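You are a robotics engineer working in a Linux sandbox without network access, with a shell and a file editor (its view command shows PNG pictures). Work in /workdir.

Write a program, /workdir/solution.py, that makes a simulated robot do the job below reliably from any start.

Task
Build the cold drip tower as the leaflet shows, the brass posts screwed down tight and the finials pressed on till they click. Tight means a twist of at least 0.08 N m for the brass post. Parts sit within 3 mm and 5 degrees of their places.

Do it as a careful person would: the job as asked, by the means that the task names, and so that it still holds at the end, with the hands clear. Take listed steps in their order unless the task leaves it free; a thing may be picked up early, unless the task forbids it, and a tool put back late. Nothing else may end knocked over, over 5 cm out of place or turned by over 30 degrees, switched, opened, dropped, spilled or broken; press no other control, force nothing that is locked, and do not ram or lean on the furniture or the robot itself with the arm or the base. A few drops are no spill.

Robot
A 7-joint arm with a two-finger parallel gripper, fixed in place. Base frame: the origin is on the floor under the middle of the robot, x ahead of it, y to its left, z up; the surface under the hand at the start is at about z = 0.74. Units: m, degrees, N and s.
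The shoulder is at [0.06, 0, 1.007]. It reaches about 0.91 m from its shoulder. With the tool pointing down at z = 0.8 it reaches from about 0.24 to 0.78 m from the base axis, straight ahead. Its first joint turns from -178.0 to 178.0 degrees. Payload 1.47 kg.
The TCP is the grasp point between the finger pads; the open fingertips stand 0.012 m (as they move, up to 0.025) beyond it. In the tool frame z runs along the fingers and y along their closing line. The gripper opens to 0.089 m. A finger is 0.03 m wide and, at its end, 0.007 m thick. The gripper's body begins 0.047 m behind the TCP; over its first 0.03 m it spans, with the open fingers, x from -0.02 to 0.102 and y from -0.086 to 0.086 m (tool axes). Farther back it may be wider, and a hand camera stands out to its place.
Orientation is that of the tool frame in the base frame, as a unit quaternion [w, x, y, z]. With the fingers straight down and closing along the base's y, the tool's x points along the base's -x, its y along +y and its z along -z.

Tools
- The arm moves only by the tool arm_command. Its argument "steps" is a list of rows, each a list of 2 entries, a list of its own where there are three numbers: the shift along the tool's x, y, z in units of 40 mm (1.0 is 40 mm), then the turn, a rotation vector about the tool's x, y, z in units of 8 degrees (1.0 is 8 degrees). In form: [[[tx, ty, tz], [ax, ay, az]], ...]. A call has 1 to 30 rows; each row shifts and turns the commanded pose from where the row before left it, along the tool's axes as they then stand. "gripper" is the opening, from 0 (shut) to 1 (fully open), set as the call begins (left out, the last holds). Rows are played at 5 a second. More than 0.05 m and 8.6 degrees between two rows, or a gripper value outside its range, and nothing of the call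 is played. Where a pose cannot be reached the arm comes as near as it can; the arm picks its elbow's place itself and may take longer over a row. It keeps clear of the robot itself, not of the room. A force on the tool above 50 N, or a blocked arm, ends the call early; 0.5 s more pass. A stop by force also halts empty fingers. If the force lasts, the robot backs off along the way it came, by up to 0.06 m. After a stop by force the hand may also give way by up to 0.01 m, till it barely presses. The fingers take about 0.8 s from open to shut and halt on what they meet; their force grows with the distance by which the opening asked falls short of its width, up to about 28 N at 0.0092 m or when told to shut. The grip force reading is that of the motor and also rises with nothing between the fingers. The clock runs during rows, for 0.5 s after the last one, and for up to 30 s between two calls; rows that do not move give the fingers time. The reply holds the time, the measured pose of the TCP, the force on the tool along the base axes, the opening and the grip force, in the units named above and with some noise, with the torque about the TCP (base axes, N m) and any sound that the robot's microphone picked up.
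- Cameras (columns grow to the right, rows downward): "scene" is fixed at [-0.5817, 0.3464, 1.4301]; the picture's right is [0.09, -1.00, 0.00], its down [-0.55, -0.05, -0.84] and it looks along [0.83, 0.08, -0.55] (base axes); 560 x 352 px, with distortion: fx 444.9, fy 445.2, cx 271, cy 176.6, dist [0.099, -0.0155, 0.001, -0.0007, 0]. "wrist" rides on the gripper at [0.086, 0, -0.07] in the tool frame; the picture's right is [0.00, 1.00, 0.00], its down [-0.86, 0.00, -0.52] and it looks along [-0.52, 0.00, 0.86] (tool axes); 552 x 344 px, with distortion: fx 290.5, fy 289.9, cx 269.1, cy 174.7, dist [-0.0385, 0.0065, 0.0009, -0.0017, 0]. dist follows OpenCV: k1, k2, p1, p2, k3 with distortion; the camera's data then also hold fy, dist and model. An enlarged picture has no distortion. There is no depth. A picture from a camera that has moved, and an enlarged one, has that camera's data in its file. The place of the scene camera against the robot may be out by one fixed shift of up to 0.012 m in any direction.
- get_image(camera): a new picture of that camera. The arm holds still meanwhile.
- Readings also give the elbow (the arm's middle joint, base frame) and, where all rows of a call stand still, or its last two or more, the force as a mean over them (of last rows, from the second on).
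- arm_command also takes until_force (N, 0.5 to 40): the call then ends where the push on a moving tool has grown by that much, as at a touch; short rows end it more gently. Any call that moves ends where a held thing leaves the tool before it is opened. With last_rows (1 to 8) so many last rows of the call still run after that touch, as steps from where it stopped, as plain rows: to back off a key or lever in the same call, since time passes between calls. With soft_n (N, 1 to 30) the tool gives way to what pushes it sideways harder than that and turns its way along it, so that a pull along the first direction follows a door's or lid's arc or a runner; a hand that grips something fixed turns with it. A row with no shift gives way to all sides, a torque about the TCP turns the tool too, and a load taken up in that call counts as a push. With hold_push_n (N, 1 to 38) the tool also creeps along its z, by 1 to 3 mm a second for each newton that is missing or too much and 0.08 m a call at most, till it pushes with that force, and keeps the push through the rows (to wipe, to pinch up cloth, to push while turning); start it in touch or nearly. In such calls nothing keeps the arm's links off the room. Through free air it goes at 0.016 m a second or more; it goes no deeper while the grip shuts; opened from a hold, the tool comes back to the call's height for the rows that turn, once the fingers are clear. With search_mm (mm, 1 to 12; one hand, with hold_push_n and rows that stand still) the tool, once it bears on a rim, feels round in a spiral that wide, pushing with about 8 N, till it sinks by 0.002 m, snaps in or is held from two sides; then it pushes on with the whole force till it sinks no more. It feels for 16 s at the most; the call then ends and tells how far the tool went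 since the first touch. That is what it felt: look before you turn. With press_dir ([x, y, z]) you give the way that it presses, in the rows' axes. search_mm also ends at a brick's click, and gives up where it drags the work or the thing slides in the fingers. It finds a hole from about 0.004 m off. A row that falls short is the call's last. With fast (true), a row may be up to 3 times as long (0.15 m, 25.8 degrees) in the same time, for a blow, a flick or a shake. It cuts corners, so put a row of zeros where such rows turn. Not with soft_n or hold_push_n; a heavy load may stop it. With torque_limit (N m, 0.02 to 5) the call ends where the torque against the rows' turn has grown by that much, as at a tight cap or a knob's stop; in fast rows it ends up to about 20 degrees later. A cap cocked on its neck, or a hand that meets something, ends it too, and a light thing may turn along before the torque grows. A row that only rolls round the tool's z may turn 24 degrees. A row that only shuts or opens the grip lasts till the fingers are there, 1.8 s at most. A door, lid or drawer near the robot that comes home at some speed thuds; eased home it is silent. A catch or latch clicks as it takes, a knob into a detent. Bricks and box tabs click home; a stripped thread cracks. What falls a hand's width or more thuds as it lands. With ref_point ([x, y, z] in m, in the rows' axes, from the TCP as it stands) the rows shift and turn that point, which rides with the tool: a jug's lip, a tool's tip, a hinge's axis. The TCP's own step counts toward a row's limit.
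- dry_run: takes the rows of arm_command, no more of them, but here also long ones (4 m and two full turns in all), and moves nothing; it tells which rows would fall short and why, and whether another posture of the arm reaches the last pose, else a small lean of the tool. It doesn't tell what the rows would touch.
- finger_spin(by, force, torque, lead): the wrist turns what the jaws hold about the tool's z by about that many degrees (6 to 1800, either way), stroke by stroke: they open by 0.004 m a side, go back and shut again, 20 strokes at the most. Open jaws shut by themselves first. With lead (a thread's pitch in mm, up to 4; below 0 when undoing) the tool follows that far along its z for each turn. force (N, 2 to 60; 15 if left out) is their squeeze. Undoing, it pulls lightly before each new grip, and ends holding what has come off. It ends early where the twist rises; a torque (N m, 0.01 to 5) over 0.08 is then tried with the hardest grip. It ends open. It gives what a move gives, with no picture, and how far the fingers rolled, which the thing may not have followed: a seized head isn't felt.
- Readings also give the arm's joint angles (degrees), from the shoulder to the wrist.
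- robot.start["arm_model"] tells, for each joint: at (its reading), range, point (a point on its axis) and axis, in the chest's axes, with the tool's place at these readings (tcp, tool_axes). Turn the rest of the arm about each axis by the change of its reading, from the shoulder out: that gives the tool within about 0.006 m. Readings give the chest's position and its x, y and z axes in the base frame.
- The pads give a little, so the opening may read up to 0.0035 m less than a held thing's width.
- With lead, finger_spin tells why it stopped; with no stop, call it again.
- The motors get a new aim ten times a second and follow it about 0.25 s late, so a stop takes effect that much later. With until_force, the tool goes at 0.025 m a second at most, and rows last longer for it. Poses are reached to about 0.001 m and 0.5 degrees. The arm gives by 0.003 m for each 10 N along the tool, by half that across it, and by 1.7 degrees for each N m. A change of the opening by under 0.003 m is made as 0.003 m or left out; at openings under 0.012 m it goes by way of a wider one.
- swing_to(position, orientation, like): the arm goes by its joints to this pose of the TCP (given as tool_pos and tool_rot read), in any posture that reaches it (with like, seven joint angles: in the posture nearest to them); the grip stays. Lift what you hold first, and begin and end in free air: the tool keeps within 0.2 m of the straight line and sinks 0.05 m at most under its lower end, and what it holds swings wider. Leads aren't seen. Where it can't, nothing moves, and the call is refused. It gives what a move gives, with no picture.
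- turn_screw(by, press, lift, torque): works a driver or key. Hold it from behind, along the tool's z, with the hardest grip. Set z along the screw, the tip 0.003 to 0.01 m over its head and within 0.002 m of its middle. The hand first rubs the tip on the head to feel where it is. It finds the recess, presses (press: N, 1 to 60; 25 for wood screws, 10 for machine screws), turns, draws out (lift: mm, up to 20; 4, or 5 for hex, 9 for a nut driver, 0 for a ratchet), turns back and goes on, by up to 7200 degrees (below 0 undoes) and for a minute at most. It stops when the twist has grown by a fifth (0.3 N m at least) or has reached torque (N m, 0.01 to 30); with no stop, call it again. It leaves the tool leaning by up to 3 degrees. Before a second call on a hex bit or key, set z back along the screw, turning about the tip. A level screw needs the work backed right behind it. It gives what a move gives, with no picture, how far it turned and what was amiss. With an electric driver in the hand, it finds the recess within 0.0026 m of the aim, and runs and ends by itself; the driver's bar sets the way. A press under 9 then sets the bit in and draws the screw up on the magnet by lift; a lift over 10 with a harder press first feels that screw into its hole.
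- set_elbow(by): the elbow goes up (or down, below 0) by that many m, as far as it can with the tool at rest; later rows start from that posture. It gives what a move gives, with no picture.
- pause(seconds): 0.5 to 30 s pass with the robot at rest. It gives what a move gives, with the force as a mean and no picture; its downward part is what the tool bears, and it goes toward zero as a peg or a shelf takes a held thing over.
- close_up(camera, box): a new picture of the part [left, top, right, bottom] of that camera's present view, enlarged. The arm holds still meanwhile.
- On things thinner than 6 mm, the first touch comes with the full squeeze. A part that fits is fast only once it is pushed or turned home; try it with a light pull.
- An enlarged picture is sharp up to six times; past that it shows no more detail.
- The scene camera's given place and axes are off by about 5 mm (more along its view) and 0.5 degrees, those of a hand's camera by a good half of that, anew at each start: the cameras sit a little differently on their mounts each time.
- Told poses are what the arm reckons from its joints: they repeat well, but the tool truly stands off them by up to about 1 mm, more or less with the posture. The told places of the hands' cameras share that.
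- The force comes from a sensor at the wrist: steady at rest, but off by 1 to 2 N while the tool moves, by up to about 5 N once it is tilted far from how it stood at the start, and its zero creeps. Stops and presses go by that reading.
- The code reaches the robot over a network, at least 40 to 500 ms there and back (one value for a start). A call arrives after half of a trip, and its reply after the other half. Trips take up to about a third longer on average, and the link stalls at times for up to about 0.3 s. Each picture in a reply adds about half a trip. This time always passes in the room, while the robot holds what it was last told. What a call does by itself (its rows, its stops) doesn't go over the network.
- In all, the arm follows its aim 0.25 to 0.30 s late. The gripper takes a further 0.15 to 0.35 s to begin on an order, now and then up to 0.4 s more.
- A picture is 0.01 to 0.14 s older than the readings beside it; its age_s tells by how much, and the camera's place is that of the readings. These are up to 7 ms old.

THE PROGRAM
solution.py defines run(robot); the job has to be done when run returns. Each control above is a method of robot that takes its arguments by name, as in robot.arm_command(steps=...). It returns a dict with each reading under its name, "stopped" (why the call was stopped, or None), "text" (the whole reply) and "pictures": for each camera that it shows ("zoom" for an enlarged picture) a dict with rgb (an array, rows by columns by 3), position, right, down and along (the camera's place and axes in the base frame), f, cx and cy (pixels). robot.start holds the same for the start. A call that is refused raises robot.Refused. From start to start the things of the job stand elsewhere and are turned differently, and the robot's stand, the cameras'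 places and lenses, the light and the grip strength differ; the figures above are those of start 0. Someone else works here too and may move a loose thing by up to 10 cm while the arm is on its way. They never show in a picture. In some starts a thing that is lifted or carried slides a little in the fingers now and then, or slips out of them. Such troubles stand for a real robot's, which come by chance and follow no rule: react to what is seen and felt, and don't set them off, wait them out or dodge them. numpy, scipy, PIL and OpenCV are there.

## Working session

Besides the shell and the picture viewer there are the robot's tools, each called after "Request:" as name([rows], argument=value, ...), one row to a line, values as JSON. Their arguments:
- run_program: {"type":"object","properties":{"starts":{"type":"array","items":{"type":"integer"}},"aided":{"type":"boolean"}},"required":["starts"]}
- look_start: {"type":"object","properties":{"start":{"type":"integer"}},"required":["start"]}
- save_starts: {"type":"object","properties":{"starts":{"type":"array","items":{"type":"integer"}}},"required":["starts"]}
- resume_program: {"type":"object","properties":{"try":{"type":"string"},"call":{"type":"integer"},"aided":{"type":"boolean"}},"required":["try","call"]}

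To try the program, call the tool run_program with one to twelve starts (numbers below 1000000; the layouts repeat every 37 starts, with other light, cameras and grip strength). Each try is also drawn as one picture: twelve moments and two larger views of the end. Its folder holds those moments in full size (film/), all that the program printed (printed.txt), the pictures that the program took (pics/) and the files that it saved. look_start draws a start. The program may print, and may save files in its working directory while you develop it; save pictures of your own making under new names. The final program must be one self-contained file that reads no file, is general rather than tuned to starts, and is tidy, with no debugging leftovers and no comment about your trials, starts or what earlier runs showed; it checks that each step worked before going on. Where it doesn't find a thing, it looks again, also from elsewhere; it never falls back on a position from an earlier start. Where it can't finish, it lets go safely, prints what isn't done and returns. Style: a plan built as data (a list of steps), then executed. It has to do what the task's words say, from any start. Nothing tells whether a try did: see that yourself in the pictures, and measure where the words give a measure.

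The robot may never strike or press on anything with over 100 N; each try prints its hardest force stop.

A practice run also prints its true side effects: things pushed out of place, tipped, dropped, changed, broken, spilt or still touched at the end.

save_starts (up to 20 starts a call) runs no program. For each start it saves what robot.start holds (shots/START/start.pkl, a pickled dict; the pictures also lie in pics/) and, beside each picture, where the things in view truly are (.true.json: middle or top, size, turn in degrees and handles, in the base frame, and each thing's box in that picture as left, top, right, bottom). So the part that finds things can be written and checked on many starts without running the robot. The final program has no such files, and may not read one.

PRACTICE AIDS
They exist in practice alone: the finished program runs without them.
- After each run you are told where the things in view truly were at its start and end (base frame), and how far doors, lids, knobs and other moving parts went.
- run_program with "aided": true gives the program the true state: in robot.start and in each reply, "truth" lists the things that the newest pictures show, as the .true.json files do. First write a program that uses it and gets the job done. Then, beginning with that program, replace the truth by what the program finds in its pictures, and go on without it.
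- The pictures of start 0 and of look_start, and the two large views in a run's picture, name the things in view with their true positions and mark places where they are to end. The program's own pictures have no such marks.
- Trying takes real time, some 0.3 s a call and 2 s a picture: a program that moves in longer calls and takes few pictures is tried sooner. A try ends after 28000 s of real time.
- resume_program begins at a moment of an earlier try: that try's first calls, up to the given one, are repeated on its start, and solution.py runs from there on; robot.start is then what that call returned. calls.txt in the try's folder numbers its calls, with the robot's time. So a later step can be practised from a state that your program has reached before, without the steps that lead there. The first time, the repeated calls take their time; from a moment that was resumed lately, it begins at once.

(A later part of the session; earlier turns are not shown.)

```bash
cd /workdir && wc -l src/*.py && cat src/a_shapes.py
```

```text
  267 src/a_shapes.py
  214 src/b_vision.py
  122 src/c_search.py
  212 src/d_motion.py
  815 total
"""Builds the cold drip tower of the leaflet.

The wrist camera finds every thing by matching the edges of a model of it. The steps of PLAN are then done
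one by one: look again, choose a hold that is free at both ends, carry, set down by touch, check.
Lengths are in metres and angles in degrees, except that shapes and holds are written in millimetres.
"""
from collections import namedtuple
from dataclasses import dataclass
from functools import cached_property
from itertools import product

import cv2
import numpy as np
from scipy.ndimage import maximum_filter1d, uniform_filter1d
from scipy.spatial.transform import Rotation, Slerp

MM = 0.001
TABLE = 0.74
X, Y, Z = np.eye(3)


# ---------------------------------------------------------------- poses (4 x 4 matrices)

def shift(offset):
    pose = np.eye(4)
    pose[:3, 3] = offset
    return pose


def turn(axis, degrees=1.0):
    pose = np.eye(4)
    pose[:3, :3] = Rotation.from_rotvec(np.radians(degrees) * np.asarray(axis)).as_matrix()
    return pose


def inverse(pose):
    return np.linalg.inv(pose)


def carry(poses, points):
    """The points as moved by a pose, or by each of several."""
    return points @ np.swapaxes(poses[..., :3, :3], -1, -2) + poses[..., None, :3, 3]


def norm(vectors):
    return np.linalg.norm(vectors, axis=-1)


def unit(vectors):
    return vectors / np.maximum(norm(vectors), 1e-12)[..., None]


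def rotation_vector(start, end):
    return Rotation.from_matrix(start[:3, :3].T @ end[:3, :3]).as_rotvec(degrees=True)


def angle(a, b):
    return np.degrees(np.arccos(np.clip((unit(a) * unit(b)).sum(-1), -1, 1)))


def spaced(start, end, step):
    """Middles of equal pieces, none longer than step, of the line from start to end."""
    count = max(1, int(np.ceil(np.linalg.norm(np.subtract(end, start)) / step)))
    return np.linspace(start, end, 2 * count + 1)[1::2]


# ---------------------------------------------------------------- solids

class Outline:
    """Signed distance to closed plane curves, negative inside."""
    MARGIN = 100

    def __init__(self, loops):
        corners = np.vstack(loops)
        self.cell = max(0.25, np.ptp(corners, axis=0).max() / 500)
        self.low = corners.min(0) - self.MARGIN
        size = ((corners.max(0) + self.MARGIN - self.low) / self.cell).astype(int)
        inside = np.zeros(size[::-1], np.uint8)
        cv2.fillPoly(inside, [np.int32(16 * (loop - self.low) / self.cell) for loop in loops], 1, shift=4)
        outer, inner = (cv2.distanceTransform(m, cv2.DIST_L2, 5) for m in (1 - inside, inside))
        self.table = (outer - inner + inside) * np.float32(self.cell * MM)

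    def __call__(self, a, b):
        column, row = (((v / MM - low) / self.cell + 0.5).astype(int).clip(0, size - 1)
                       for v, low, size in zip((a, b), self.low, self.table.shape[::-1]))
        return self.table[row, column]


class Turned:
    """A body of revolution about z; the profile (r, z) runs with the material on its left.

    Each of its edges is a row of four vectors: place, direction, and the normals of the faces that meet.
    """

    def __init__(self, profile, place=np.eye(4), glass=False):
        profile = np.array(profile, float)
        self.place, self.glass = place, glass
        self.outline = Outline([profile, profile * [-1, 1]])
        step = np.clip(np.ptp(profile, axis=0).max() / 20, 1.5, 4)
        along = unit(np.diff(profile, axis=0))
        normals = along[:, ::-1] * [1, -1]
        edges = []
        for corner, before, after in zip(profile[1:], normals, normals[1:]):
            around = spaced(0, 2 * np.pi, min(step / corner[0], 0.4))
            level = self.swept([1, 0], around + np.pi / 2)
            edges.append([self.swept(corner, around), level, self.swept(before, around), self.swept(after, around)])
        around, half = np.radians(np.arange(0, 360, 7.5)), np.radians(3.75)
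        for start, end, way, normal in zip(profile, profile[1:], along, normals):
            for point in spaced(start, end, step):
                edges.append([self.swept(point, around), self.swept(way, around),
                              self.swept(normal, around - half), self.swept(normal, around + half)])
        self.edges = np.concatenate([np.stack(edge, 1) for edge in edges])

    @staticmethod
    def swept(point, around):
        return np.column_stack([point[0] * np.cos(around), point[0] * np.sin(around), point[1] + 0 * around])

    def distance(self, points):
        return self.outline(np.hypot(points[..., 0], points[..., 1]), points[..., 2])


class Slab:
    """A plate from z = 0 to its thickness; the loops (x, y) run with the material on their left."""

    def __init__(self, loops, thickness, place=np.eye(4)):
        loops = [np.array(loop, float) for loop in loops]
        self.place, self.half, self.glass = place, thickness * MM / 2, False
        self.outline = Outline(loops)
        step = max(3, np.ptp(loops[0], axis=0).max() / 40)
        edges = []
        for loop in loops:
            corners = np.column_stack([loop, np.zeros(len(loop))])
            ends = np.roll(corners, -1, axis=0)
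            normals = np.cross(unit(ends - corners), Z)
            for start, end, normal, before in zip(corners, ends, normals, np.roll(normals, 1, axis=0)):
                for point in spaced(start, end, step):
                    edges.append([point, unit(end - start), normal, -Z])
                    edges.append([point + thickness * Z, unit(end - start), normal, Z])
                edges += [[start + z * Z, Z, before, normal] for z in spaced(0, thickness, step)]
        self.edges = np.array(edges)

    def distance(self, points):
        beside = self.outline(points[..., 0], points[..., 1])
        above = np.abs(points[..., 2] - self.half) - self.half
        return np.minimum(np.maximum(beside, above), 0) + np.hypot(beside.clip(0), above.clip(0))


class Shape:
    """A solid made of pieces. It looks the same after a turn by `period` about z (0: after any turn)."""

    def __init__(self, *pieces, period=0):
        self.pieces, self.period = pieces, period
        edges = []
        for piece in pieces:
            placed = piece.edges @ piece.place[:3, :3].T
            placed[:, 0] = placed[:, 0] * MM + piece.place[:3, 3]
            edges.append(placed)
        self.points, self.ways, *self.normals = np.concatenate(edges).transpose(1, 0, 2)
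        self.sharp = angle(*self.normals) > 35
        self.outward = unit(sum(self.normals))
        self.skin = self.points[np.unique(np.round(self.points / 0.006), axis=0, return_index=True)[1]]
        self.height = self.points[:, 2].max()
        self.radius = norm(self.points[:, :2]).max()
        self.size = np.hypot(2 * self.radius, self.height)

    def distance(self, points, with_glass=True):
        return np.min([piece.distance((points - piece.place[:3, 3]) @ piece.place[:3, :3])
                       for piece in self.pieces if with_glass or not piece.glass], axis=0)

    @cached_property
    def rests(self):
        """Its stable poses on a level support at z = 0, with its middle over the origin; upright first."""
        rests = [np.eye(4)]
        if not self.period:
            section = np.float32([norm(self.points[:, :2]), self.points[:, 2]]).T
            hull = cv2.approxPolyDP(cv2.convexHull(np.vstack([section, section * np.float32([-1, 1])])), 3e-4, True)
            mass = [0, self.skin[:, 2].mean()]
            for start, end in zip(hull[:, 0], np.roll(hull[:, 0], -1, axis=0)):
                way = unit(end - start)
                pose = turn(Y, np.degrees(np.arctan2(abs(way[1]), way[0]))) @ shift(-self.height / 2 * Z)
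                rise = -carry(pose, self.points)[:, 2].min()
                if way[1] > -0.01 and way[0] < 0.99 and min(way @ (mass - start), way @ (end - mass)) > 0.1 * rise:
                    rests.append(shift(rise * Z) @ pose)
        return rests


@dataclass(eq=False)
class Thing:
    """A shape in a place; the origin of a part is the middle of its foot."""
    kind: str
    pose: np.ndarray

    @property
    def shape(self):
        return SHAPES[self.kind]

    @property
    def middle(self):
        return self.pose[:3, 3] + self.pose[:3, 2] * self.shape.height / 2

    @property
    def skin(self):
        return carry(self.pose, self.shape.skin)

    def distance(self, points, with_glass=True):
        return self.shape.distance((points - self.pose[:3, 3]) @ self.pose[:3, :3], with_glass)


def arc(radius, first, last, centre=(0, 0)):
    around = np.radians(spaced(first, last, min(20, 170 / radius)))
    return np.column_stack([np.cos(around), np.sin(around)]) * radius + centre


def rectangle(left, near, right, far):
    return [(left, near), (right, near), (right, far), (left, far)]


def peg(radius, height, foot):
    profile = [(0, 0), (radius, 0), (radius, height - 1), (radius - 1, height), (0, height)]
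    return Turned(profile, shift(np.array(foot) * MM))


def post(shoulder):
    top = shoulder + 23
    return Shape(Turned([(0, 14), (4.5, 14), (4.5, 0), (8.4, 0), (9, 0.6), (9, shoulder - 0.6), (8.4, shoulder),
                         (4, shoulder), (4, top - 2), (2.5, top), (0, top)]))


def yoke(bore):
    arm = np.vstack([arc(31.5, -60, -24.4), [(28.7, -13), (62, -13)], arc(13, -90, 90, (62, 0)),
                     [(62, 13), (28.7, 13)], arc(31.5, 24.4, 60)])
    thirds = [turn(Z, degrees)[:2, :2].T for degrees in (0, 120, 240)]
    holes = [arc(5, 360, 0, (62, 0)) @ third for third in thirds]
    return Shape(Slab([np.vstack([arm @ third for third in thirds]), arc(bore, 360, 0), *holes], 12), period=120)


CORNERS = [turn(Z, degrees) @ shift(62 * MM * X) for degrees in (0, 120, 240)]
SHAPES = {
    "base": Shape(Turned([(0, 0), (85, 0), (85, 22.5), (83.5, 24), (34.8, 24), (34.8, 30), (31, 30), (30, 24),
                          (0, 24)]),
                  *(peg(4, 13.2, corner[:3, 3] / MM + 24 * Z) for corner in CORNERS), period=120),
    "rack": Shape(Slab([rectangle(-99, -94, 99, 94)], 12),
                  *(peg(3.5, 8, (x, y, 12)) for x in (-70, 0, 70) for y in (-66, 0, 66)), period=180),
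    "leaflet": Shape(Slab([rectangle(-210, 0, 210, 300)], 3, turn(X, 60)),
                     Slab([rectangle(-210, 0, 210, 186)], 2), period=360),
    "robot": Shape(Turned([(0, 0), (70, 0), (70, 180), (95, 220), (95, 320), (0, 320)])),
    "cup": Shape(Turned([(0, 0), (30, 0), (30, 7), (16, 7), (16, 37), (10.5, 37), (10.5, 7), (0, 7)])),
    "brass post": post(88),
    "black post": post(105),
    "walnut yoke": yoke(17.7),
    "maple yoke": yoke(9.8),
    "flask": Shape(Turned([(0, 0), (26.5, 0), (28, 1.5), (28, 46), (19.7, 62), (19.7, 72), (17, 72), (17, 62),
                           (0, 62)])),
    "brew cylinder": Shape(Turned([(0, 0), (16.5, 0), (16.5, 14), (26, 14), (26, 68.5), (23, 68.5), (23, 14.1),
                                   (0, 14.1)], glass=True),
                           Turned([(26, 18), (26, 16), (27, 16), (27, 20), (26, 20), (26, 18)])),
    "sieve": Shape(Turned([(0, 0), (20.5, 0), (22, 1.5), (22, 34), (27, 34), (27, 43), (19.3, 43), (18.3, 42),
                           (18.3, 3), (0, 3)])),
    "spreader": Shape(Turned([(0, 0), (17.5, 0), (17.5, 7.5), (24, 7.5), (24, 17), (0, 17)])),
    "finial": Shape(Turned([(0, 12), (4.5, 12), (4.5, 0), (8.5, 0), (9, 0.5), (9, 12.5), (10.2, 15), (10.8, 18.5),
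                            (10.4, 22), (8.6, 25.8), (6, 28), (3, 29), (0, 29)])),
    "valve": Shape(Turned([(0, 0), (1.5, 0), (3, 13), (8, 13), (9, 14), (9, 29), (19, 29), (19, 39), (6, 39),
                           (6, 47.5), (4.5, 49), (0, 49)])),
    "water cylinder": Shape(Turned([(7, 5), (7, 0), (29, 0), (29, 10), (7, 10), (7, 5)]),
                            Turned([(29, 10), (29, 68), (26, 68), (26, 10)], glass=True)),
    "lid": Shape(Turned([(0, 0), (24.5, 0), (24.5, 5), (29, 5), (29, 13), (10, 13), (10, 27), (8, 29), (0, 29)])),
}
```

```bash
cd /workdir && cat src/b_vision.py
```

```text
# ---------------------------------------------------------------- the hand

FINGER = np.array([(0, 0), (8, 0), (8, -19), (13, -19), (14, -36), (24, -40), (34, -55), (34, -75), (0, -75)]) * MM
FINGER_HALF_WIDTH = 0.016
WIDEST = 0.089


def fingertip(opening):
    """How far the fingertips stand beyond the TCP: they swing on links of 55 mm."""
    return np.sqrt(0.055 ** 2 - (opening / 2 - 0.0089) ** 2) - 0.0294


def finger_sections(opening, outline, count):
    """Sections through both fingers, in the tool frame."""
    y, z = (outline + [opening / 2, fingertip(opening)]).T
    return np.array([np.column_stack([x + 0 * y, side * y, z]) for side in (-1, 1)
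                     for x in np.linspace(-FINGER_HALF_WIDTH, FINGER_HALF_WIDTH, count)])


# ---------------------------------------------------------------- pictures

class View:
    """An undistorted picture of the wrist camera; `mount` corrects the camera's told place."""

    def __init__(self, picture, tool, opening, mount):
        self.rgb = np.float32(picture["rgb"])
        self.f, self.centre = picture["f"], np.array([picture["cx"], picture["cy"]])
        self.told, self.mount = camera_pose(picture), mount
        self.pose = self.told @ mount
        self.fields = {}
        blocked = np.ones(self.rgb.shape[:2], np.uint8)
        blocked[3:-3, 3:-3] = 0
        grown = FINGER + 0.001 * np.sign(FINGER - [0.004, -0.01])
        for section in carry(tool, finger_sections(opening, grown, 17)):
            cv2.fillPoly(blocked, [np.int32(self.project(section))], 1)
        self.open = cv2.dilate(blocked, np.ones((5, 5))) == 0

    @property
    def eye(self):
        return self.pose[:3, 3]

    def project(self, points):
        local = (points - self.eye) @ self.pose[:3, :3]
        return local[..., :2] / local[..., 2:].clip(0.01) * self.f + self.centre

    def across(self, points, ways):
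        """The picture's directions square to edges that run through these points."""
        return unit(self.project(points + 1e-4 * ways) - self.project(points))[:, ::-1] * [1, -1]

    def pixel_size(self, point):
        return max(0.01, (point - self.eye) @ self.pose[:3, 2]) / self.f

    def shows(self, points):
        return lookup(self.open, self.project(points))

    def edge_field(self, scale):
        """Per pixel: the doubled direction of its edge, as long as the edge is clear, and whether it is in sight."""
        if scale not in self.fields:
            small = cv2.resize(self.rgb, None, fx=1 / scale, fy=1 / scale, interpolation=cv2.INTER_AREA)
            small = cv2.GaussianBlur(np.sqrt(small + 20), (0, 0), 0.7)
            gx, gy = (cv2.Sobel(small, -1, *order, scale=0.125) for order in ((1, 0), (0, 1)))
            xx, yy, xy = (cv2.GaussianBlur((a * b).sum(2), (0, 0), 0.7) for a, b in ((gx, gx), (gy, gy), (gx, gy)))
            energy = xx + yy + 4 * np.percentile(xx + yy, 30) + 0.004
            sight = cv2.resize(np.float32(self.open), small.shape[1::-1], interpolation=cv2.INTER_AREA) > 0.99
            self.fields[scale] = np.dstack([(xx - yy) / energy * sight, 2 * xy / energy * sight, sight])
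        return self.fields[scale]

    @cached_property
    def tint(self):
        """Per pixel: the logarithms of green over red and of green over blue."""
        logs = np.log(cv2.GaussianBlur(self.rgb, (0, 0), 1.2) + 4)
        return logs[..., 1:2] - logs[..., ::2]


def camera_pose(picture):
    pose = shift(picture["position"])
    pose[:3, :3] = Rotation.from_matrix(np.column_stack([picture[k] for k in ("right", "down", "along")])).as_matrix()
    return pose


def lookup(image, pixels):
    column, row = ((pixels[..., i] + 0.5).astype(np.int32).clip(0, image.shape[1 - i] - 1) for i in (0, 1))
    return image[row, column]


def stitched(whole, tiles):
    """The whole picture at twice its size, with the detail of the enlarged tiles."""
    sharp = dict(whole, f=2 * whole["f"], cx=2 * whole["cx"], cy=2 * whole["cy"])
    size = 2 * np.array(whole["rgb"].shape[1::-1])

    def laid(picture, image):
        scale = sharp["f"] / picture["f"]
        onto = [[scale, 0, sharp["cx"] - scale * picture["cx"]], [0, scale, sharp["cy"] - scale * picture["cy"]]]
        return cv2.warpAffine(np.float32(image), np.array(onto), size, flags=cv2.INTER_CUBIC)

    coarse = laid(whole, whole["rgb"])
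    total, weights = 0.01 * coarse, 0.01
    for tile in tiles:
        inner = np.pad(np.ones(np.array(tile["rgb"].shape[:2]) - 6, np.uint8), 3)
        weight = laid(tile, cv2.distanceTransform(inner, cv2.DIST_C, 3).clip(0, 30))[..., None].clip(0)
        detail = laid(tile, tile["rgb"])
        total = total + weight * detail * (coarse * weight).sum((0, 1)) / (detail * weight).sum((0, 1))
        weights = weights + weight
    return dict(sharp, rgb=(total / weights).clip(0))


# ---------------------------------------------------------------- matching models to pictures

def hidden(points, eye, blockers):
    rays, behind = unit(eye - points), np.zeros(len(points), bool)
    for blocker in blockers:
        reach = blocker.shape.size / 2
        nearest = ((blocker.middle - points) * rays).sum(1)
        near = (norm(points + nearest[:, None] * rays - blocker.middle) < reach) & (nearest > -reach) & ~behind
        if near.any():
            steps = (nearest[near, None] + spaced(-reach, reach, max(0.0025, reach / 25))).clip(0)
            depths = blocker.distance(points[near, None] + steps[..., None] * rays[near, None], with_glass=False)
            behind[near] = depths.min(1) < -0.0001
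    return behind


def contour(thing, eye, blockers=(), most=400):
    """Points on the edges that the thing shows to the eye, and the edges' directions."""
    shape, axes = thing.shape, thing.pose[:3, :3]
    toward = (eye - thing.pose[:3, 3]) @ axes - shape.points
    first, second = (np.einsum("ij,ij->i", normals, toward) > 0 for normals in shape.normals)
    drawn = np.flatnonzero((first != second) | (shape.sharp & first))
    drawn = drawn[::len(drawn) // most + 1]
    lifted = carry(thing.pose, shape.points[drawn] + 0.0006 * shape.outward[drawn])
    drawn = drawn[~hidden(lifted, eye, [thing, *(other for other in blockers if other is not thing)])]
    return carry(thing.pose, shape.points[drawn]), shape.ways[drawn] @ axes.T


def agreement(thing, views, blockers=(), offsets=np.zeros((1, 3)), slack=0.001, fewest=0.3):
    """For each shift of the thing: how well the pictures show its edges, from 0 (by chance) to 1.

    With less of it in sight than `fewest` whole contours, the value falls off.
    """
    total, sight = np.zeros((2, len(offsets)))
    for view in views:
        if not view.shows(thing.skin[::10]).any():
            continue
        points, ways = contour(thing, view.eye, blockers, 400 if len(offsets) < 30 else 130)
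        if len(points) < 8:
            continue
        nx, ny = view.across(points, ways).T
        scale = 2 ** (round(2 * np.log2(max(1, slack / view.pixel_size(thing.middle)))) / 2)
        found = lookup(view.edge_field(scale), (view.project(points + offsets[:, None]) + 0.5) / scale - 0.5)
        total += (found[..., 0] @ (nx * nx - ny * ny) + found[..., 1] @ (2 * nx * ny)) / len(points)
        sight += found[..., 2].mean(1)
    return total / np.maximum(sight, fewest)


def nearest_edges(view, pixels, across, reach):
    """How far along `across` the likeliest edge lies from each pixel, and how clear it is."""
    steps = np.arange(-int(2 * reach) - 4, int(2 * reach) + 5) / 2
    line = np.float32(pixels[:, None] + steps[:, None] * across[:, None])
    side = np.float32(across[:, None, ::-1] * [1, -1])
    colours = sum(cv2.remap(view.rgb, line + k * side, None, cv2.INTER_CUBIC) for k in (-2, -1, 0, 1, 2)) / 5
    colours = cv2.GaussianBlur(colours, (5, 1), 1.0)
    slope = norm(colours[:, 2:] - colours[:, :-2])
    before, middle, after = slope[:, :-2], slope[:, 1:-1], slope[:, 2:]
    places = steps[2:-2] + (before - after) / np.minimum(before - 2 * middle + after, -1e-6) / 4
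    clear = np.where((middle >= before) & (middle > after), middle ** 2 / (middle ** 2 + 50), 0)
    best = np.argmax(clear * np.exp(-2 * (places.clip(-99, 99) / reach) ** 2), axis=1)
    rows = np.arange(len(best))
    return places[rows, best].clip(-reach, reach), clear[rows, best]


def screw(values):
    return shift(values[:3]) @ turn(np.degrees(values[3:]))


def freedom(shifts, turns):
    """Spreads of a pose: along three axes in mm, about them in degrees."""
    return np.r_[np.multiply(shifts, MM), np.radians(turns)] + 1e-9


RIGID = freedom((0, 0, 0), (0, 0, 0))


def fit(things, views, spread, blockers=(), axes=np.eye(3), reaches=(3, 2, 1.3, 0.8, 0.6), mount_spread=RIGID):
    """Moves the things as one body onto the pictures' edges. Returns what the camera's mount is off by."""
    spreads, moved, mount = np.r_[spread, mount_spread], np.zeros(12), np.eye(4)
    for reach in reaches:
        frame = shift(np.mean([thing.middle for thing in things], axis=0))
        frame[:3, :3] = axes
        slopes, gaps, weights = [np.zeros((0, 12))], [[]], [[]]
        for view, thing in product(views, things):
            points, ways = contour(thing, view.eye, [*blockers, *things])
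            shown = view.shows(points)
            if shown.sum() < 5:
                continue
            points, across = points[shown], view.across(points[shown], ways[shown])
            pixels, size = view.project(points), view.pixel_size(thing.middle)
            span = max(1.5, reach * MM / size)
            gap, clear = nearest_edges(view, pixels, across, span)
            normal = np.column_stack([across, -(across * (pixels - view.centre)).sum(1) / view.f])
            pull = normal @ view.pose[:3, :3].T * (view.f / ((points - view.eye) @ view.pose[:3, 2]))[:, None]
            slopes.append(np.hstack([pull @ axes, np.cross(points - frame[:3, 3], pull) @ axes,
                                     -pull @ view.pose[:3, :3], -np.cross(points - view.eye, pull) @ view.pose[:3, :3]]))
            gaps.append(gap)
            weights.append(clear / (1 + (2.5 * gap / span) ** 2) / (1 + (0.0008 / size) ** 2))
        slope, gap, weight = np.vstack(slopes) * spreads, np.concatenate(gaps), np.concatenate(weights)
        step = np.linalg.solve(slope.T * weight @ slope + np.eye(12), slope.T * weight @ gap - moved / spreads) * spreads
        moved += step
        for thing in things:
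            thing.pose = frame @ screw(step[:6]) @ inverse(frame) @ thing.pose
        mount = mount @ screw(step[6:])
        for view in views:
            view.pose = view.pose @ screw(step[6:])
    return mount
```

```bash
cd /workdir && cat src/c_search.py && cat dev/e7.py && cat dev/t1.py && cat mont.py
```

```text
# ---------------------------------------------------------------- finding things

PARTS = {"brass post": 3, "black post": 3, "finial": 3, "walnut yoke": 1, "maple yoke": 1, "flask": 1,
         "brew cylinder": 1, "sieve": 1, "spreader": 1, "valve": 1, "water cylinder": 1, "lid": 1}
MIRRORING = ("brew cylinder", "sieve", "water cylinder")
LEVEL = freedom((3, 3, 0), (0, 0, 6))


class Tabletop:
    """The green top as a set of pictures shows it."""

    def __init__(self, views):
        tints = np.vstack([view.tint[view.open][::200] for view in views])
        self.tint = np.median(tints[tints[:, 0] > np.percentile(tints[:, 0], 80)], axis=0)
        for _ in range(3):
            self.tint = np.median(tints[self.green(tints)], axis=0)
        self.gaps = {}
        spots = grid((-0.4, -1), (1.1, 1), 0.01)
        votes = sum(view.shows(spots) * (2 * (self.bare(view, spots) > 0) - 1) for view in views)
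        mask = np.uint8(votes > 0).reshape(150, 200)
        _, labels, stats, _ = cv2.connectedComponentsWithStats(cv2.morphologyEx(mask, cv2.MORPH_OPEN, np.ones((3, 3))))
        top = labels.ravel() == 1 + stats[1:, cv2.CC_STAT_AREA].argmax()
        self.corners = cv2.boxPoints(cv2.minAreaRect(np.float32(spots[top, :2])))

    def green(self, tints):
        return norm((tints - self.tint) / [0.09, 0.22]) < 1

    def bare(self, view, points):
        """How far round each point the view sees nothing but the top."""
        if view not in self.gaps:
            self.gaps[view] = cv2.distanceTransform(np.uint8(self.green(view.tint) & view.open), cv2.DIST_L2, 3)
        return lookup(self.gaps[view], view.project(points)) * ((points - view.eye) @ view.pose[:3, 2]) / view.f

    def inset(self, spots):
        """How far the spots lie within the top's edge."""
        inward = unit(np.roll(self.corners, -1, axis=0) - self.corners)
        return np.min([(spots[..., :2] - corner) @ way for corner, way in zip(self.corners, inward)], axis=0)


def grid(low, high, step, height=TABLE):
    xs, ys = (spaced(a, b, step * 1.0001) for a, b in zip(low, high))
    return np.stack(np.meshgrid(xs, ys, height, indexing="ij"), -1).reshape(-1, 3)


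def overlap(first, second):
    if norm(first.middle - second.middle) > (first.shape.size + second.shape.size) / 2:
        return False
    return min(first.distance(second.skin).min(), second.distance(first.skin).min()) < -0.003


class Search:
    """Looks through a set of pictures for things that rest on the table or on another level support."""

    def __init__(self, views, top):
        self.views, self.top = views, top

    def covered(self, spots, probes, slack):
        """Those of the spots at which no picture sees the table through the probes."""
        for probe in probes:
            spots = spots[self.top.inset(spots + probe) > -0.05]
            for view in self.views:
                spots = spots[self.top.bare(view, spots + probe) < 1.5 * slack + 0.001]
        return spots

    def spots(self, step, known, within):
        """Places on the table, the rack and the base; `within` is a centre and a radius."""
        centre, radius = within
        spots = grid(centre[:2] - radius, centre[:2] + radius, step)
        spots = spots[(norm(spots[:, :2] - centre[:2]) < radius) & (self.top.inset(spots) > -0.005)]
        for thing in known:
            if thing.kind in SUPPORTS:
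                spots[thing.distance(spots + 0.006 * Z) < 0, 2] = thing.pose[2, 3] + SUPPORTS[thing.kind]
            elif thing.kind == "leaflet":
                spots = spots[thing.distance(spots) > 0.005]
        return spots

    def find(self, kind, known, within, rests, most):
        """The likeliest poses of the kind, as pairs of agreement and thing, the best first."""
        shape, fewest = SHAPES[kind], min(1.5, 0.6 * len(self.views))
        slack = np.clip(min(shape.size / 25, shape.radius / 4), 0.0015, 0.01)
        spots, leads = self.spots(1.5 * slack, known, within), []
        for rest in rests:
            period = shape.period or (360 if abs(rest[2, 2]) < 0.99 else 0)
            turns = [turn(Z, yaw) @ rest for yaw in spaced(0, period, np.degrees(4 * slack / shape.size))]
            places = spots
            if kind not in MIRRORING and not shape.period:
                places = self.covered(places, [shape.height / 2 * rest[:3, 2] + rest[:3, 3]], slack)
            for pose in turns:
                leads += self.leads(kind, pose, places, slack, fewest)
        found = []
        leads.sort(key=lambda lead: -lead[0])
        while leads and len(found) < most:
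            best = leads[0][1]
            same = [thing for _, thing in leads if norm(thing.middle - best.middle) < 0.6 * shape.radius + 0.005]
            leads = [lead for lead in leads if lead[1] not in same]
            found.append(max((self.settled(thing, known, slack, fewest) for thing in same[:4]), key=lambda f: f[0]))
        return sorted(found, key=lambda f: -f[0])

    def leads(self, kind, pose, spots, slack, fewest):
        shape = SHAPES[kind]
        if kind not in MIRRORING:
            spots = self.covered(spots, carry(pose, shape.skin[::len(shape.skin) // 12]), slack)
        patch = np.floor(spots[:, :2] / (40 * slack)) @ [1, 1000]
        for number in np.unique(patch):
            here = spots[patch == number]
            middle = here.mean(0)
            values = agreement(Thing(kind, shift(middle) @ pose), self.views, (), here - middle, slack, fewest)
            for _ in range(3):
                best = values.argmax()
                if values[best] > 0.2:
                    yield values[best], Thing(kind, shift(here[best]) @ pose)
                values[norm(here - here[best]) < 2 * shape.radius] = 0

    def settled(self, thing, known, slack, fewest):
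        views = [view for view in self.views if view.shows(thing.skin[::10]).any()]
        fit([thing], views, LEVEL, known, reaches=(1.5 * slack / MM, slack / MM, 1.2))
        return agreement(thing, views, known, fewest=fewest)[0], thing


SUPPORTS = {"rack": 0.012, "base": 0.024}


import pickle, time
np.set_printoptions(precision=4, suppress=True, linewidth=200)
def bearing(way): return np.degrees(np.arctan2(way[1], way[0]))
def run(robot):
    h=Hand(robot); arm=h.arm; out=dict(views=[],cal=[],truth={})
    def keep(v,key):
        out[key].append(dict(png=cv2.imencode('.png',np.uint8(v.rgb.clip(0,255)+.5))[1],f=v.f,centre=v.centre,told=v.told,tool=h.tool,opening=h.opening))
        for t in h.reading.get('truth') or []: out['truth'][(t['name'],tuple(t['centre']))]=t
        return v
    def travel(goal,obst,floor):
        h.raise_elbow()
        legs=route(arm,h.tool,h.joints,goal,hand_balls(0),obst,floor)
        if legs is None: print('no route'); return False
        r=h.follow(legs,gripper=0)
        e=norm(h.tool[:3,3]-goal[:3,3])
        if r['stopped'] or e>0.002: print('short',r['stopped'],e,h.joints)
        return True
    try:
        top=h.tool; top[2,3]=max(top[2,3],1.08); h.follow([[h.tool,top]],gripper=0)
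        V=[]; t=time.time()
        P=[h.looking(arm.foot+turn(Z,a)[:3,0]*0.65,a,-12,0.43) for a in np.linspace(-58,98,7)]+[h.looking(arm.foot+turn(Z,a)[:3,0]*0.37,a,15,0.44) for a in np.linspace(92,-52,6)]
        for p in P:
            if travel(p,[],0.27): V.append(keep(h.wide_view(),'views'))
        top=Tabletop(V); se=Search(V,top); W=(arm.foot,0.95)
        v,base=se.find('base',[],W,[np.eye(4)],2)[0]; v2,leaf=se.find('leaflet',[base],W,[np.eye(4)],2)[0]
        b=bearing(base.middle-arm.foot); C=[]
        for az,sl,d,off in [(120,31,0.25,0),(60,31,0.35,0.12),(0,31,0.25,-0.05),(-60,31,0.35,-0.12),(-120,31,0.25,0.07),(-145,8,0.28,-0.05),(145,50,0.3,0.05)][::-1]:
            p=h.looking(base.middle,b+az,sl,d)@shift(off*Y)
            if gaps(arm,p[None],hand_balls(0),[leaf])[2].min()>0.02 and travel(p,[base,leaf],0.16): C.append(keep(h.view([base],0.02),'cal'))
            else: print('skip',az)
        M=fit([base],C,freedom((5,5,0),(0,0,5)),reaches=(8,6,4,3,2,1.5,1,0.8,0.6),mount_spread=freedom((4,4,4),(.5,.5,.5)))
        print(round(v,2),round(v2,2),top.tint,M[:3,3]*1000,rotation_vector(np.eye(4),M),agreement(base,C),h.reading['t'],round(time.time()-t))
    finally:
        pickle.dump(out,open('data.pkl','wb'))
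import sys,pickle,time
sys.path.insert(0,'/workdir')
from mont import mont
for f in ('a_shapes','b_vision'): exec(open(f'/workdir/src/{f}.py').read())
np.set_printoptions(precision=4, suppress=True, linewidth=200)
def tool(s):
    T=shift(s['p']); T[:3,:3]=s['R']; return T
def draw(view,things,blockers=None,col=(255,0,255),k=1):
    m=cv2.resize(np.uint8(view.rgb.clip(0,255)),None,fx=k,fy=k,interpolation=cv2.INTER_CUBIC)
    o=cv2.resize(np.uint8(view.open),None,fx=k,fy=k)==0; m[o]=m[o]//2+np.uint8([0,0,60])
    for t in things:
        P,W=contour(t,view.eye,things if blockers is None else blockers)
        for u in (view.project(P)+.5)*k-.5:
            if np.abs(u).max()<5000: cv2.circle(m,tuple(np.int32(u*16)),8,col,-1,cv2.LINE_AA,4)
    return m
import sys
from PIL import Image
def mont(files, out, cols=3, scale=1.0):
    ims=[Image.open(f).convert('RGB') if isinstance(f,str) else Image.fromarray(f) for f in files]
    if scale!=1: ims=[m.resize((int(m.width*scale),int(m.height*scale)),Image.LANCZOS) for m in ims]
    w=max(m.width for m in ims); h=max(m.height for m in ims)
    rows=(len(ims)+cols-1)//cols
    W=Image.new('RGB',(w*cols,h*rows))
    for i,m in enumerate(ims): W.paste(m,((i%cols)*w,(i//cols)*h))
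    W.save(out)
if __name__=='__main__':
    mont(sys.argv[4:], sys.argv[1], int(sys.argv[2]), float(sys.argv[3]))
```

```bash
cd /workdir && cat src/d_motion.py; ls runs dev shots | head -120; free -m
```

```text
# ---------------------------------------------------------------- the arm and the room round it

class Trouble(Exception):
    """Something did not go as meant; the step may be tried again."""


class Arm:
    """The arm's kinematics, for postures with the elbow up and the joints well within their ranges."""
    LOWEST = np.array([-170, -55, 0, 24, -110, 12, -180])
    HIGHEST = np.array([170, 100, 0, 158, 110, 155, 180])
    ROLL_LIMIT = 162

    def __init__(self, start):
        model, chest = start["arm_model"], np.array(start["chest axes"]).T
        self.at = np.array(model["at"])
        self.points = np.array(model["point"]) @ chest.T + start["chest position"]
        self.axes = unit(np.array(model["axis"]) @ chest.T)
        self.tcp = chest @ model["tcp"] + start["chest position"]
        self.tool_axes = Rotation.from_matrix(chest @ np.array(model["tool_axes"]).T).as_matrix()
        self.foot = np.r_[self.points[0, :2], TABLE]

    def forward(self, joints):
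        """For each set of joint angles: the tool's pose, a point on each joint's axis, and those axes."""
        rotation, offset = np.tile(np.eye(3), (len(joints), 1, 1)), np.zeros((len(joints), 3))
        points, axes = [], []
        for point, axis, change in zip(self.points, self.axes, np.radians(joints - self.at).T[..., None, None]):
            points.append(rotation @ point + offset)
            axes.append(rotation @ axis)
            skew = np.cross(np.eye(3), axis)
            rotation = rotation @ (np.eye(3) + np.sin(change) * skew + (1 - np.cos(change)) * (skew @ skew))
            offset = points[-1] - rotation @ point
        tools = np.tile(np.eye(4), (len(joints), 1, 1))
        tools[:, :3, :3], tools[:, :3, 3] = rotation @ self.tool_axes, rotation @ self.tcp + offset
        return tools, np.stack(points, 1), np.stack(axes, 1)

    def solve(self, tools):
        """Joint angles for the tool's poses, and whether they reach them (whatever the last joint's range)."""
        place, way, used = tools[:, :3, 3], tools[:, :3, 2], [0, 1, 3, 4, 5]
        wrist = place - 0.2 * way - self.foot
        joints = np.tile([0.0, 15, 0, 100, 0, 65, 0], (len(tools), 1))
        joints[:, 0] = np.degrees(np.arctan2(wrist[:, 1], wrist[:, 0]))
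        for _ in range(16):
            now, points, axes = self.forward(joints)
            error = np.hstack([place - now[:, :3, 3], 0.3 * (way - now[:, :3, 2])])
            if np.abs(error).max(initial=0) < 1e-4:
                break
            slope = np.concatenate([np.cross(axes, now[:, None, :3, 3] - points),
                                    0.3 * np.cross(axes, now[:, None, :3, 2])], 2)[:, used]
            step = np.linalg.solve(slope @ slope.transpose(0, 2, 1) + 1e-4 * np.eye(5), slope @ error[..., None])
            joints[:, used] += np.degrees(step / np.maximum(1, np.abs(step).max(1, keepdims=True) / 0.4))[..., 0]
            joints = joints.clip(self.LOWEST, self.HIGHEST)
        along_x, along_y, _ = np.einsum("nij,ni->jn", now[:, :3, :3], tools[:, :3, 0])
        joints[:, 6] = np.degrees(np.arctan2(along_y, along_x))
        return joints, norm(error) < 0.001

    def forearm(self, joints):
        """Balls (x, y, z, radius) that fill the forearm and the wrist."""
        _, points, axes = self.forward(joints)
        centres = [points[:, 4] - back * axes[:, 4] for back in np.arange(0.05, 0.36, 0.05)]
        centres += [points[:, 5] + side * axes[:, 5] for side in (-0.035, 0.035)]
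        return np.dstack([np.stack(centres, 1), np.full((len(joints), len(centres)), 0.065)])


def hand_balls(opening):
    """Balls (x, y, z, radius) that fill the hand, in the tool frame."""
    rim = [(0, -40), (0, -32), (0, -24), (0, -16), (0, -8), (0, 0), (4, 0), (8, 0), (8, -7), (8, -14), (13, -19),
           (13, -27), (14, -36)]
    pads = finger_sections(opening, np.array(rim) * MM, 5).reshape(-1, 3)
    half, tip = opening / 2 / MM, fingertip(opening) / MM
    quarter = [(6, half + 13, tip - 48, 13), (6, half + 22, tip - 60, 13), (0, 38 + 0.72 * half, -68, 19),
               (10, 8, -59, 14), (10, 25, -59, 14), (10, 42, -59, 14), (0, 25, -85, 33), (0, 15, -120, 42)]
    balls = [(x * a, y * b, z, r) for x, y, z, r in quarter for a in (-1, 1) for b in (-1, 1)]
    balls += [(0, 0, -160, 48), (0, 0, -200, 52), (0, 0, -245, 56), (0, 0, -280, 50), (62, 0, -98, 16)]
    balls += [(x, y, z, r) for x, z, r in ((88, -78, 25), (-47, -82, 21), (-47, -108, 21)) for y in (-7, 7)]
    return np.vstack([np.pad(pads, ((0, 0), (0, 1))), np.unique(balls, axis=0) * MM])


def gaps(arm, tools, balls, obstacles):
    """For each pose of the tool: its joint angles, whether it is reached, and the gaps to the table and obstacles."""
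    joints, reached = arm.solve(tools)
    forearm = arm.forearm(joints)
    centres = np.hstack([carry(tools, balls[:, :3]), forearm[..., :3]])
    radii = np.hstack([np.tile(balls[:, 3], (len(tools), 1)), forearm[..., 3]])
    columns = [(centres[..., 2] - radii).min(1) - TABLE]
    for obstacle in [Thing("robot", shift(arm.foot)), *obstacles]:
        distances = norm(centres - obstacle.middle) - obstacle.shape.size / 2 - radii
        near = distances < 0.04
        distances[near] = obstacle.distance(centres[near]) - radii[near]
        columns.append(distances.min(1))
    return joints, reached, np.column_stack(columns)


def paced(path, stride):
    """Poses along a path, one row apart, closer together at its ends."""
    path = np.array(path)
    rotations = Rotation.from_matrix(path[:, :3, :3])
    turned = np.degrees((rotations[:-1].inv() * rotations[1:]).magnitude())
    marks = np.r_[0, np.cumsum(np.maximum(norm(np.diff(path[:, :3, 3], axis=0)) / stride, turned / 8) + 1e-6)]
    sizes = np.r_[0.5, np.ones(int(marks[-1])), 0.5] if marks[-1] > 0.3 else np.ones(1)
    at = (np.cumsum(sizes) / sizes.sum() * marks[-1]).clip(0, marks[-1])
    poses = np.array([shift([np.interp(mark, marks, path[:, i, 3]) for i in range(3)]) for mark in at])
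    poses[:, :3, :3] = Slerp(marks, rotations)(at).as_matrix()
    return list(poses)


def route(arm, start, joints, goal, balls, obstacles, floor):
    """Three legs (up, across, down) that keep clear of the obstacles, with the joints turning evenly; or None."""
    (last,), (reached,) = arm.solve(goal[None])
    if not reached or abs(last[6]) > arm.ROLL_LIMIT + 8:
        return None
    path = arm.forward(np.linspace(joints, last, 3 + int(np.abs(last - joints) @ [9, 9, 3, 9, 4, 4, 2] / 20)))[0]
    path[0], path[-1] = start, goal
    needed = path[:, 2, 3].copy()
    for _ in range(24):
        _, reached, gap = gaps(arm, path, balls, obstacles)
        short = np.maximum(floor - gap[:, 0], 0.02 * (gap[:, 2:] < 0.02).any(1))
        if short.max() < 0.001:
            clear = reached[1:].all() and gap[1:, 1].min() > 0
            return [[start, path[0]], path, [path[-1], goal]] if clear else None
        needed = np.where(short > 0, path[:, 2, 3] + short, needed)
        arch = np.minimum(np.maximum.accumulate(needed), np.maximum.accumulate(needed[::-1])[::-1])
        path[:, 2, 3] = np.maximum(needed, uniform_filter1d(maximum_filter1d(arch, 3), 3))
    return None


class Hand:
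    """The robot's controls and its latest readings."""
    STILL = [[0, 0, 0], [0, 0, 0]]

    def __init__(self, robot):
        self.robot, self.reading = robot, robot.start
        self.arm = Arm(robot.start)
        self.lens = robot.start["pictures"]["wrist"]
        self.camera = inverse(self.tool) @ camera_pose(self.lens)
        self.mount = np.eye(4)

    def call(self, control, **arguments):
        try:
            reply = getattr(self.robot, control)(**arguments)
        except self.robot.Refused as refusal:
            raise Trouble(f"{control} was refused: {refusal}") from None
        self.reading = {**self.reading, **reply}
        return reply

    @property
    def tool(self):
        pose = shift(self.reading["tool_pos"])
        pose[:3, :3] = Rotation.from_quat(self.reading["tool_rot"], scalar_first=True).as_matrix()
        return pose

    @property
    def opening(self):
        return self.reading["opening"]

    @property
    def joints(self):
        return np.array(self.reading["joint angles"])

    def rows(self, poses):
        return [[((after[:3, 3] - before[:3, 3]) @ before[:3, :3] / 0.04).tolist(),
                 (rotation_vector(before, after) / 8).tolist()] for before, after in zip([self.tool, *poses], poses)]

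    def follow(self, legs, stride=0.045, **options):
        """Plays the legs and waits for the arm to settle; stops at the first call that ends early."""
        rows = self.rows([pose for leg in legs for pose in paced(leg, stride)]) + [self.STILL] * 2
        for first in range(0, len(rows), 30):
            reply = self.call("arm_command", steps=rows[first:first + 30], **options)
            if reply["stopped"]:
                break
        return reply

    def feel(self, goal, force, stride=0.004):
        """Goes straight toward the goal, slowly, till it is there or meets that force."""
        return self.follow([[self.tool, goal]], stride, until_force=force)

    def grip(self, opening):
        self.call("arm_command", steps=[self.STILL] * 4, gripper=float(np.clip(opening / WIDEST, 0, 1)))

    def raise_elbow(self):
        elbow = self.arm.forward(self.arm.solve(self.tool[None])[0])[1][0, 3]
        if norm(elbow - self.reading["elbow"]) > 0.035:
            self.call("set_elbow", by=0.3)

    def picture(self, middle=(0.5, 0.5), share=1.0):
        """An undistorted picture of that share of the wrist camera's view."""
        size = np.array(self.lens["rgb"].shape[1::-1]) - 1
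        share = np.clip(share, 1 / 6, 1)
        low = np.clip(np.subtract(middle, share / 2), 0, 1 - share)
        box = [int(edge) for edge in np.r_[low * size, (low + share) * size]]
        return self.call("close_up", camera="wrist", box=box)["pictures"]["zoom"]

    def view(self, things, margin=0.012):
        """A view enlarged on the things."""
        camera = self.tool @ self.camera
        local = (np.vstack([thing.skin for thing in things]) - camera[:3, 3]) @ camera[:3, :3]
        corners = np.vstack([(local[:, :2] + side) / local[:, 2:].clip(0.02) for side in (-margin, margin)])
        pixels = corners * self.lens["f"] + [self.lens["cx"], self.lens["cy"]]
        shares = (pixels / self.lens["rgb"].shape[1::-1]).clip(0, 1)
        picture = self.picture((shares.min(0) + shares.max(0)) / 2, np.ptp(shares, axis=0).max())
        return View(picture, self.tool, self.opening, self.mount)

    def wide_view(self):
        """All that the camera sees, in double detail."""
        whole, tiles = self.picture(), [self.picture(corner, 0.53) for corner in product((0, 1), (0, 1))]
        return View(stitched(whole, tiles), self.tool, self.opening, self.mount)

    def looking(self, point, azimuth, slant, distance):
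        """The tool's pose that puts the camera that far from the point, looking at it."""
        camera = shift(point) @ turn(Z, azimuth) @ turn(Y, slant) @ shift(distance * Z) @ turn(unit(X - Y), 180)
        return camera @ inverse(self.camera)
dev:
e1.py
e2.py
e3.py
e4.py
e5.py
e6.py
e7.py
lib0.py
lib1.py
meas.py
show.py
t1.py

runs:
002_start0
003_start0
004_start0
005_start0
006_start0
007_start0
008_start0
009_start0
010_start0
011_start1
011_start5
011_start8
012_start13
012_start14
012_start2
012_start3
012_start38
012_start41
012_start42
012_start45
012_start7
012_start9

shots:
0
1
10
11
12
13
14
15
16
17
18
19
2
3
4
5
6
7
8
9
               total        used        free      shared  buff/cache   available
Mem:            3984         346        3533          13         324        3638
Swap:              0           0           0
```

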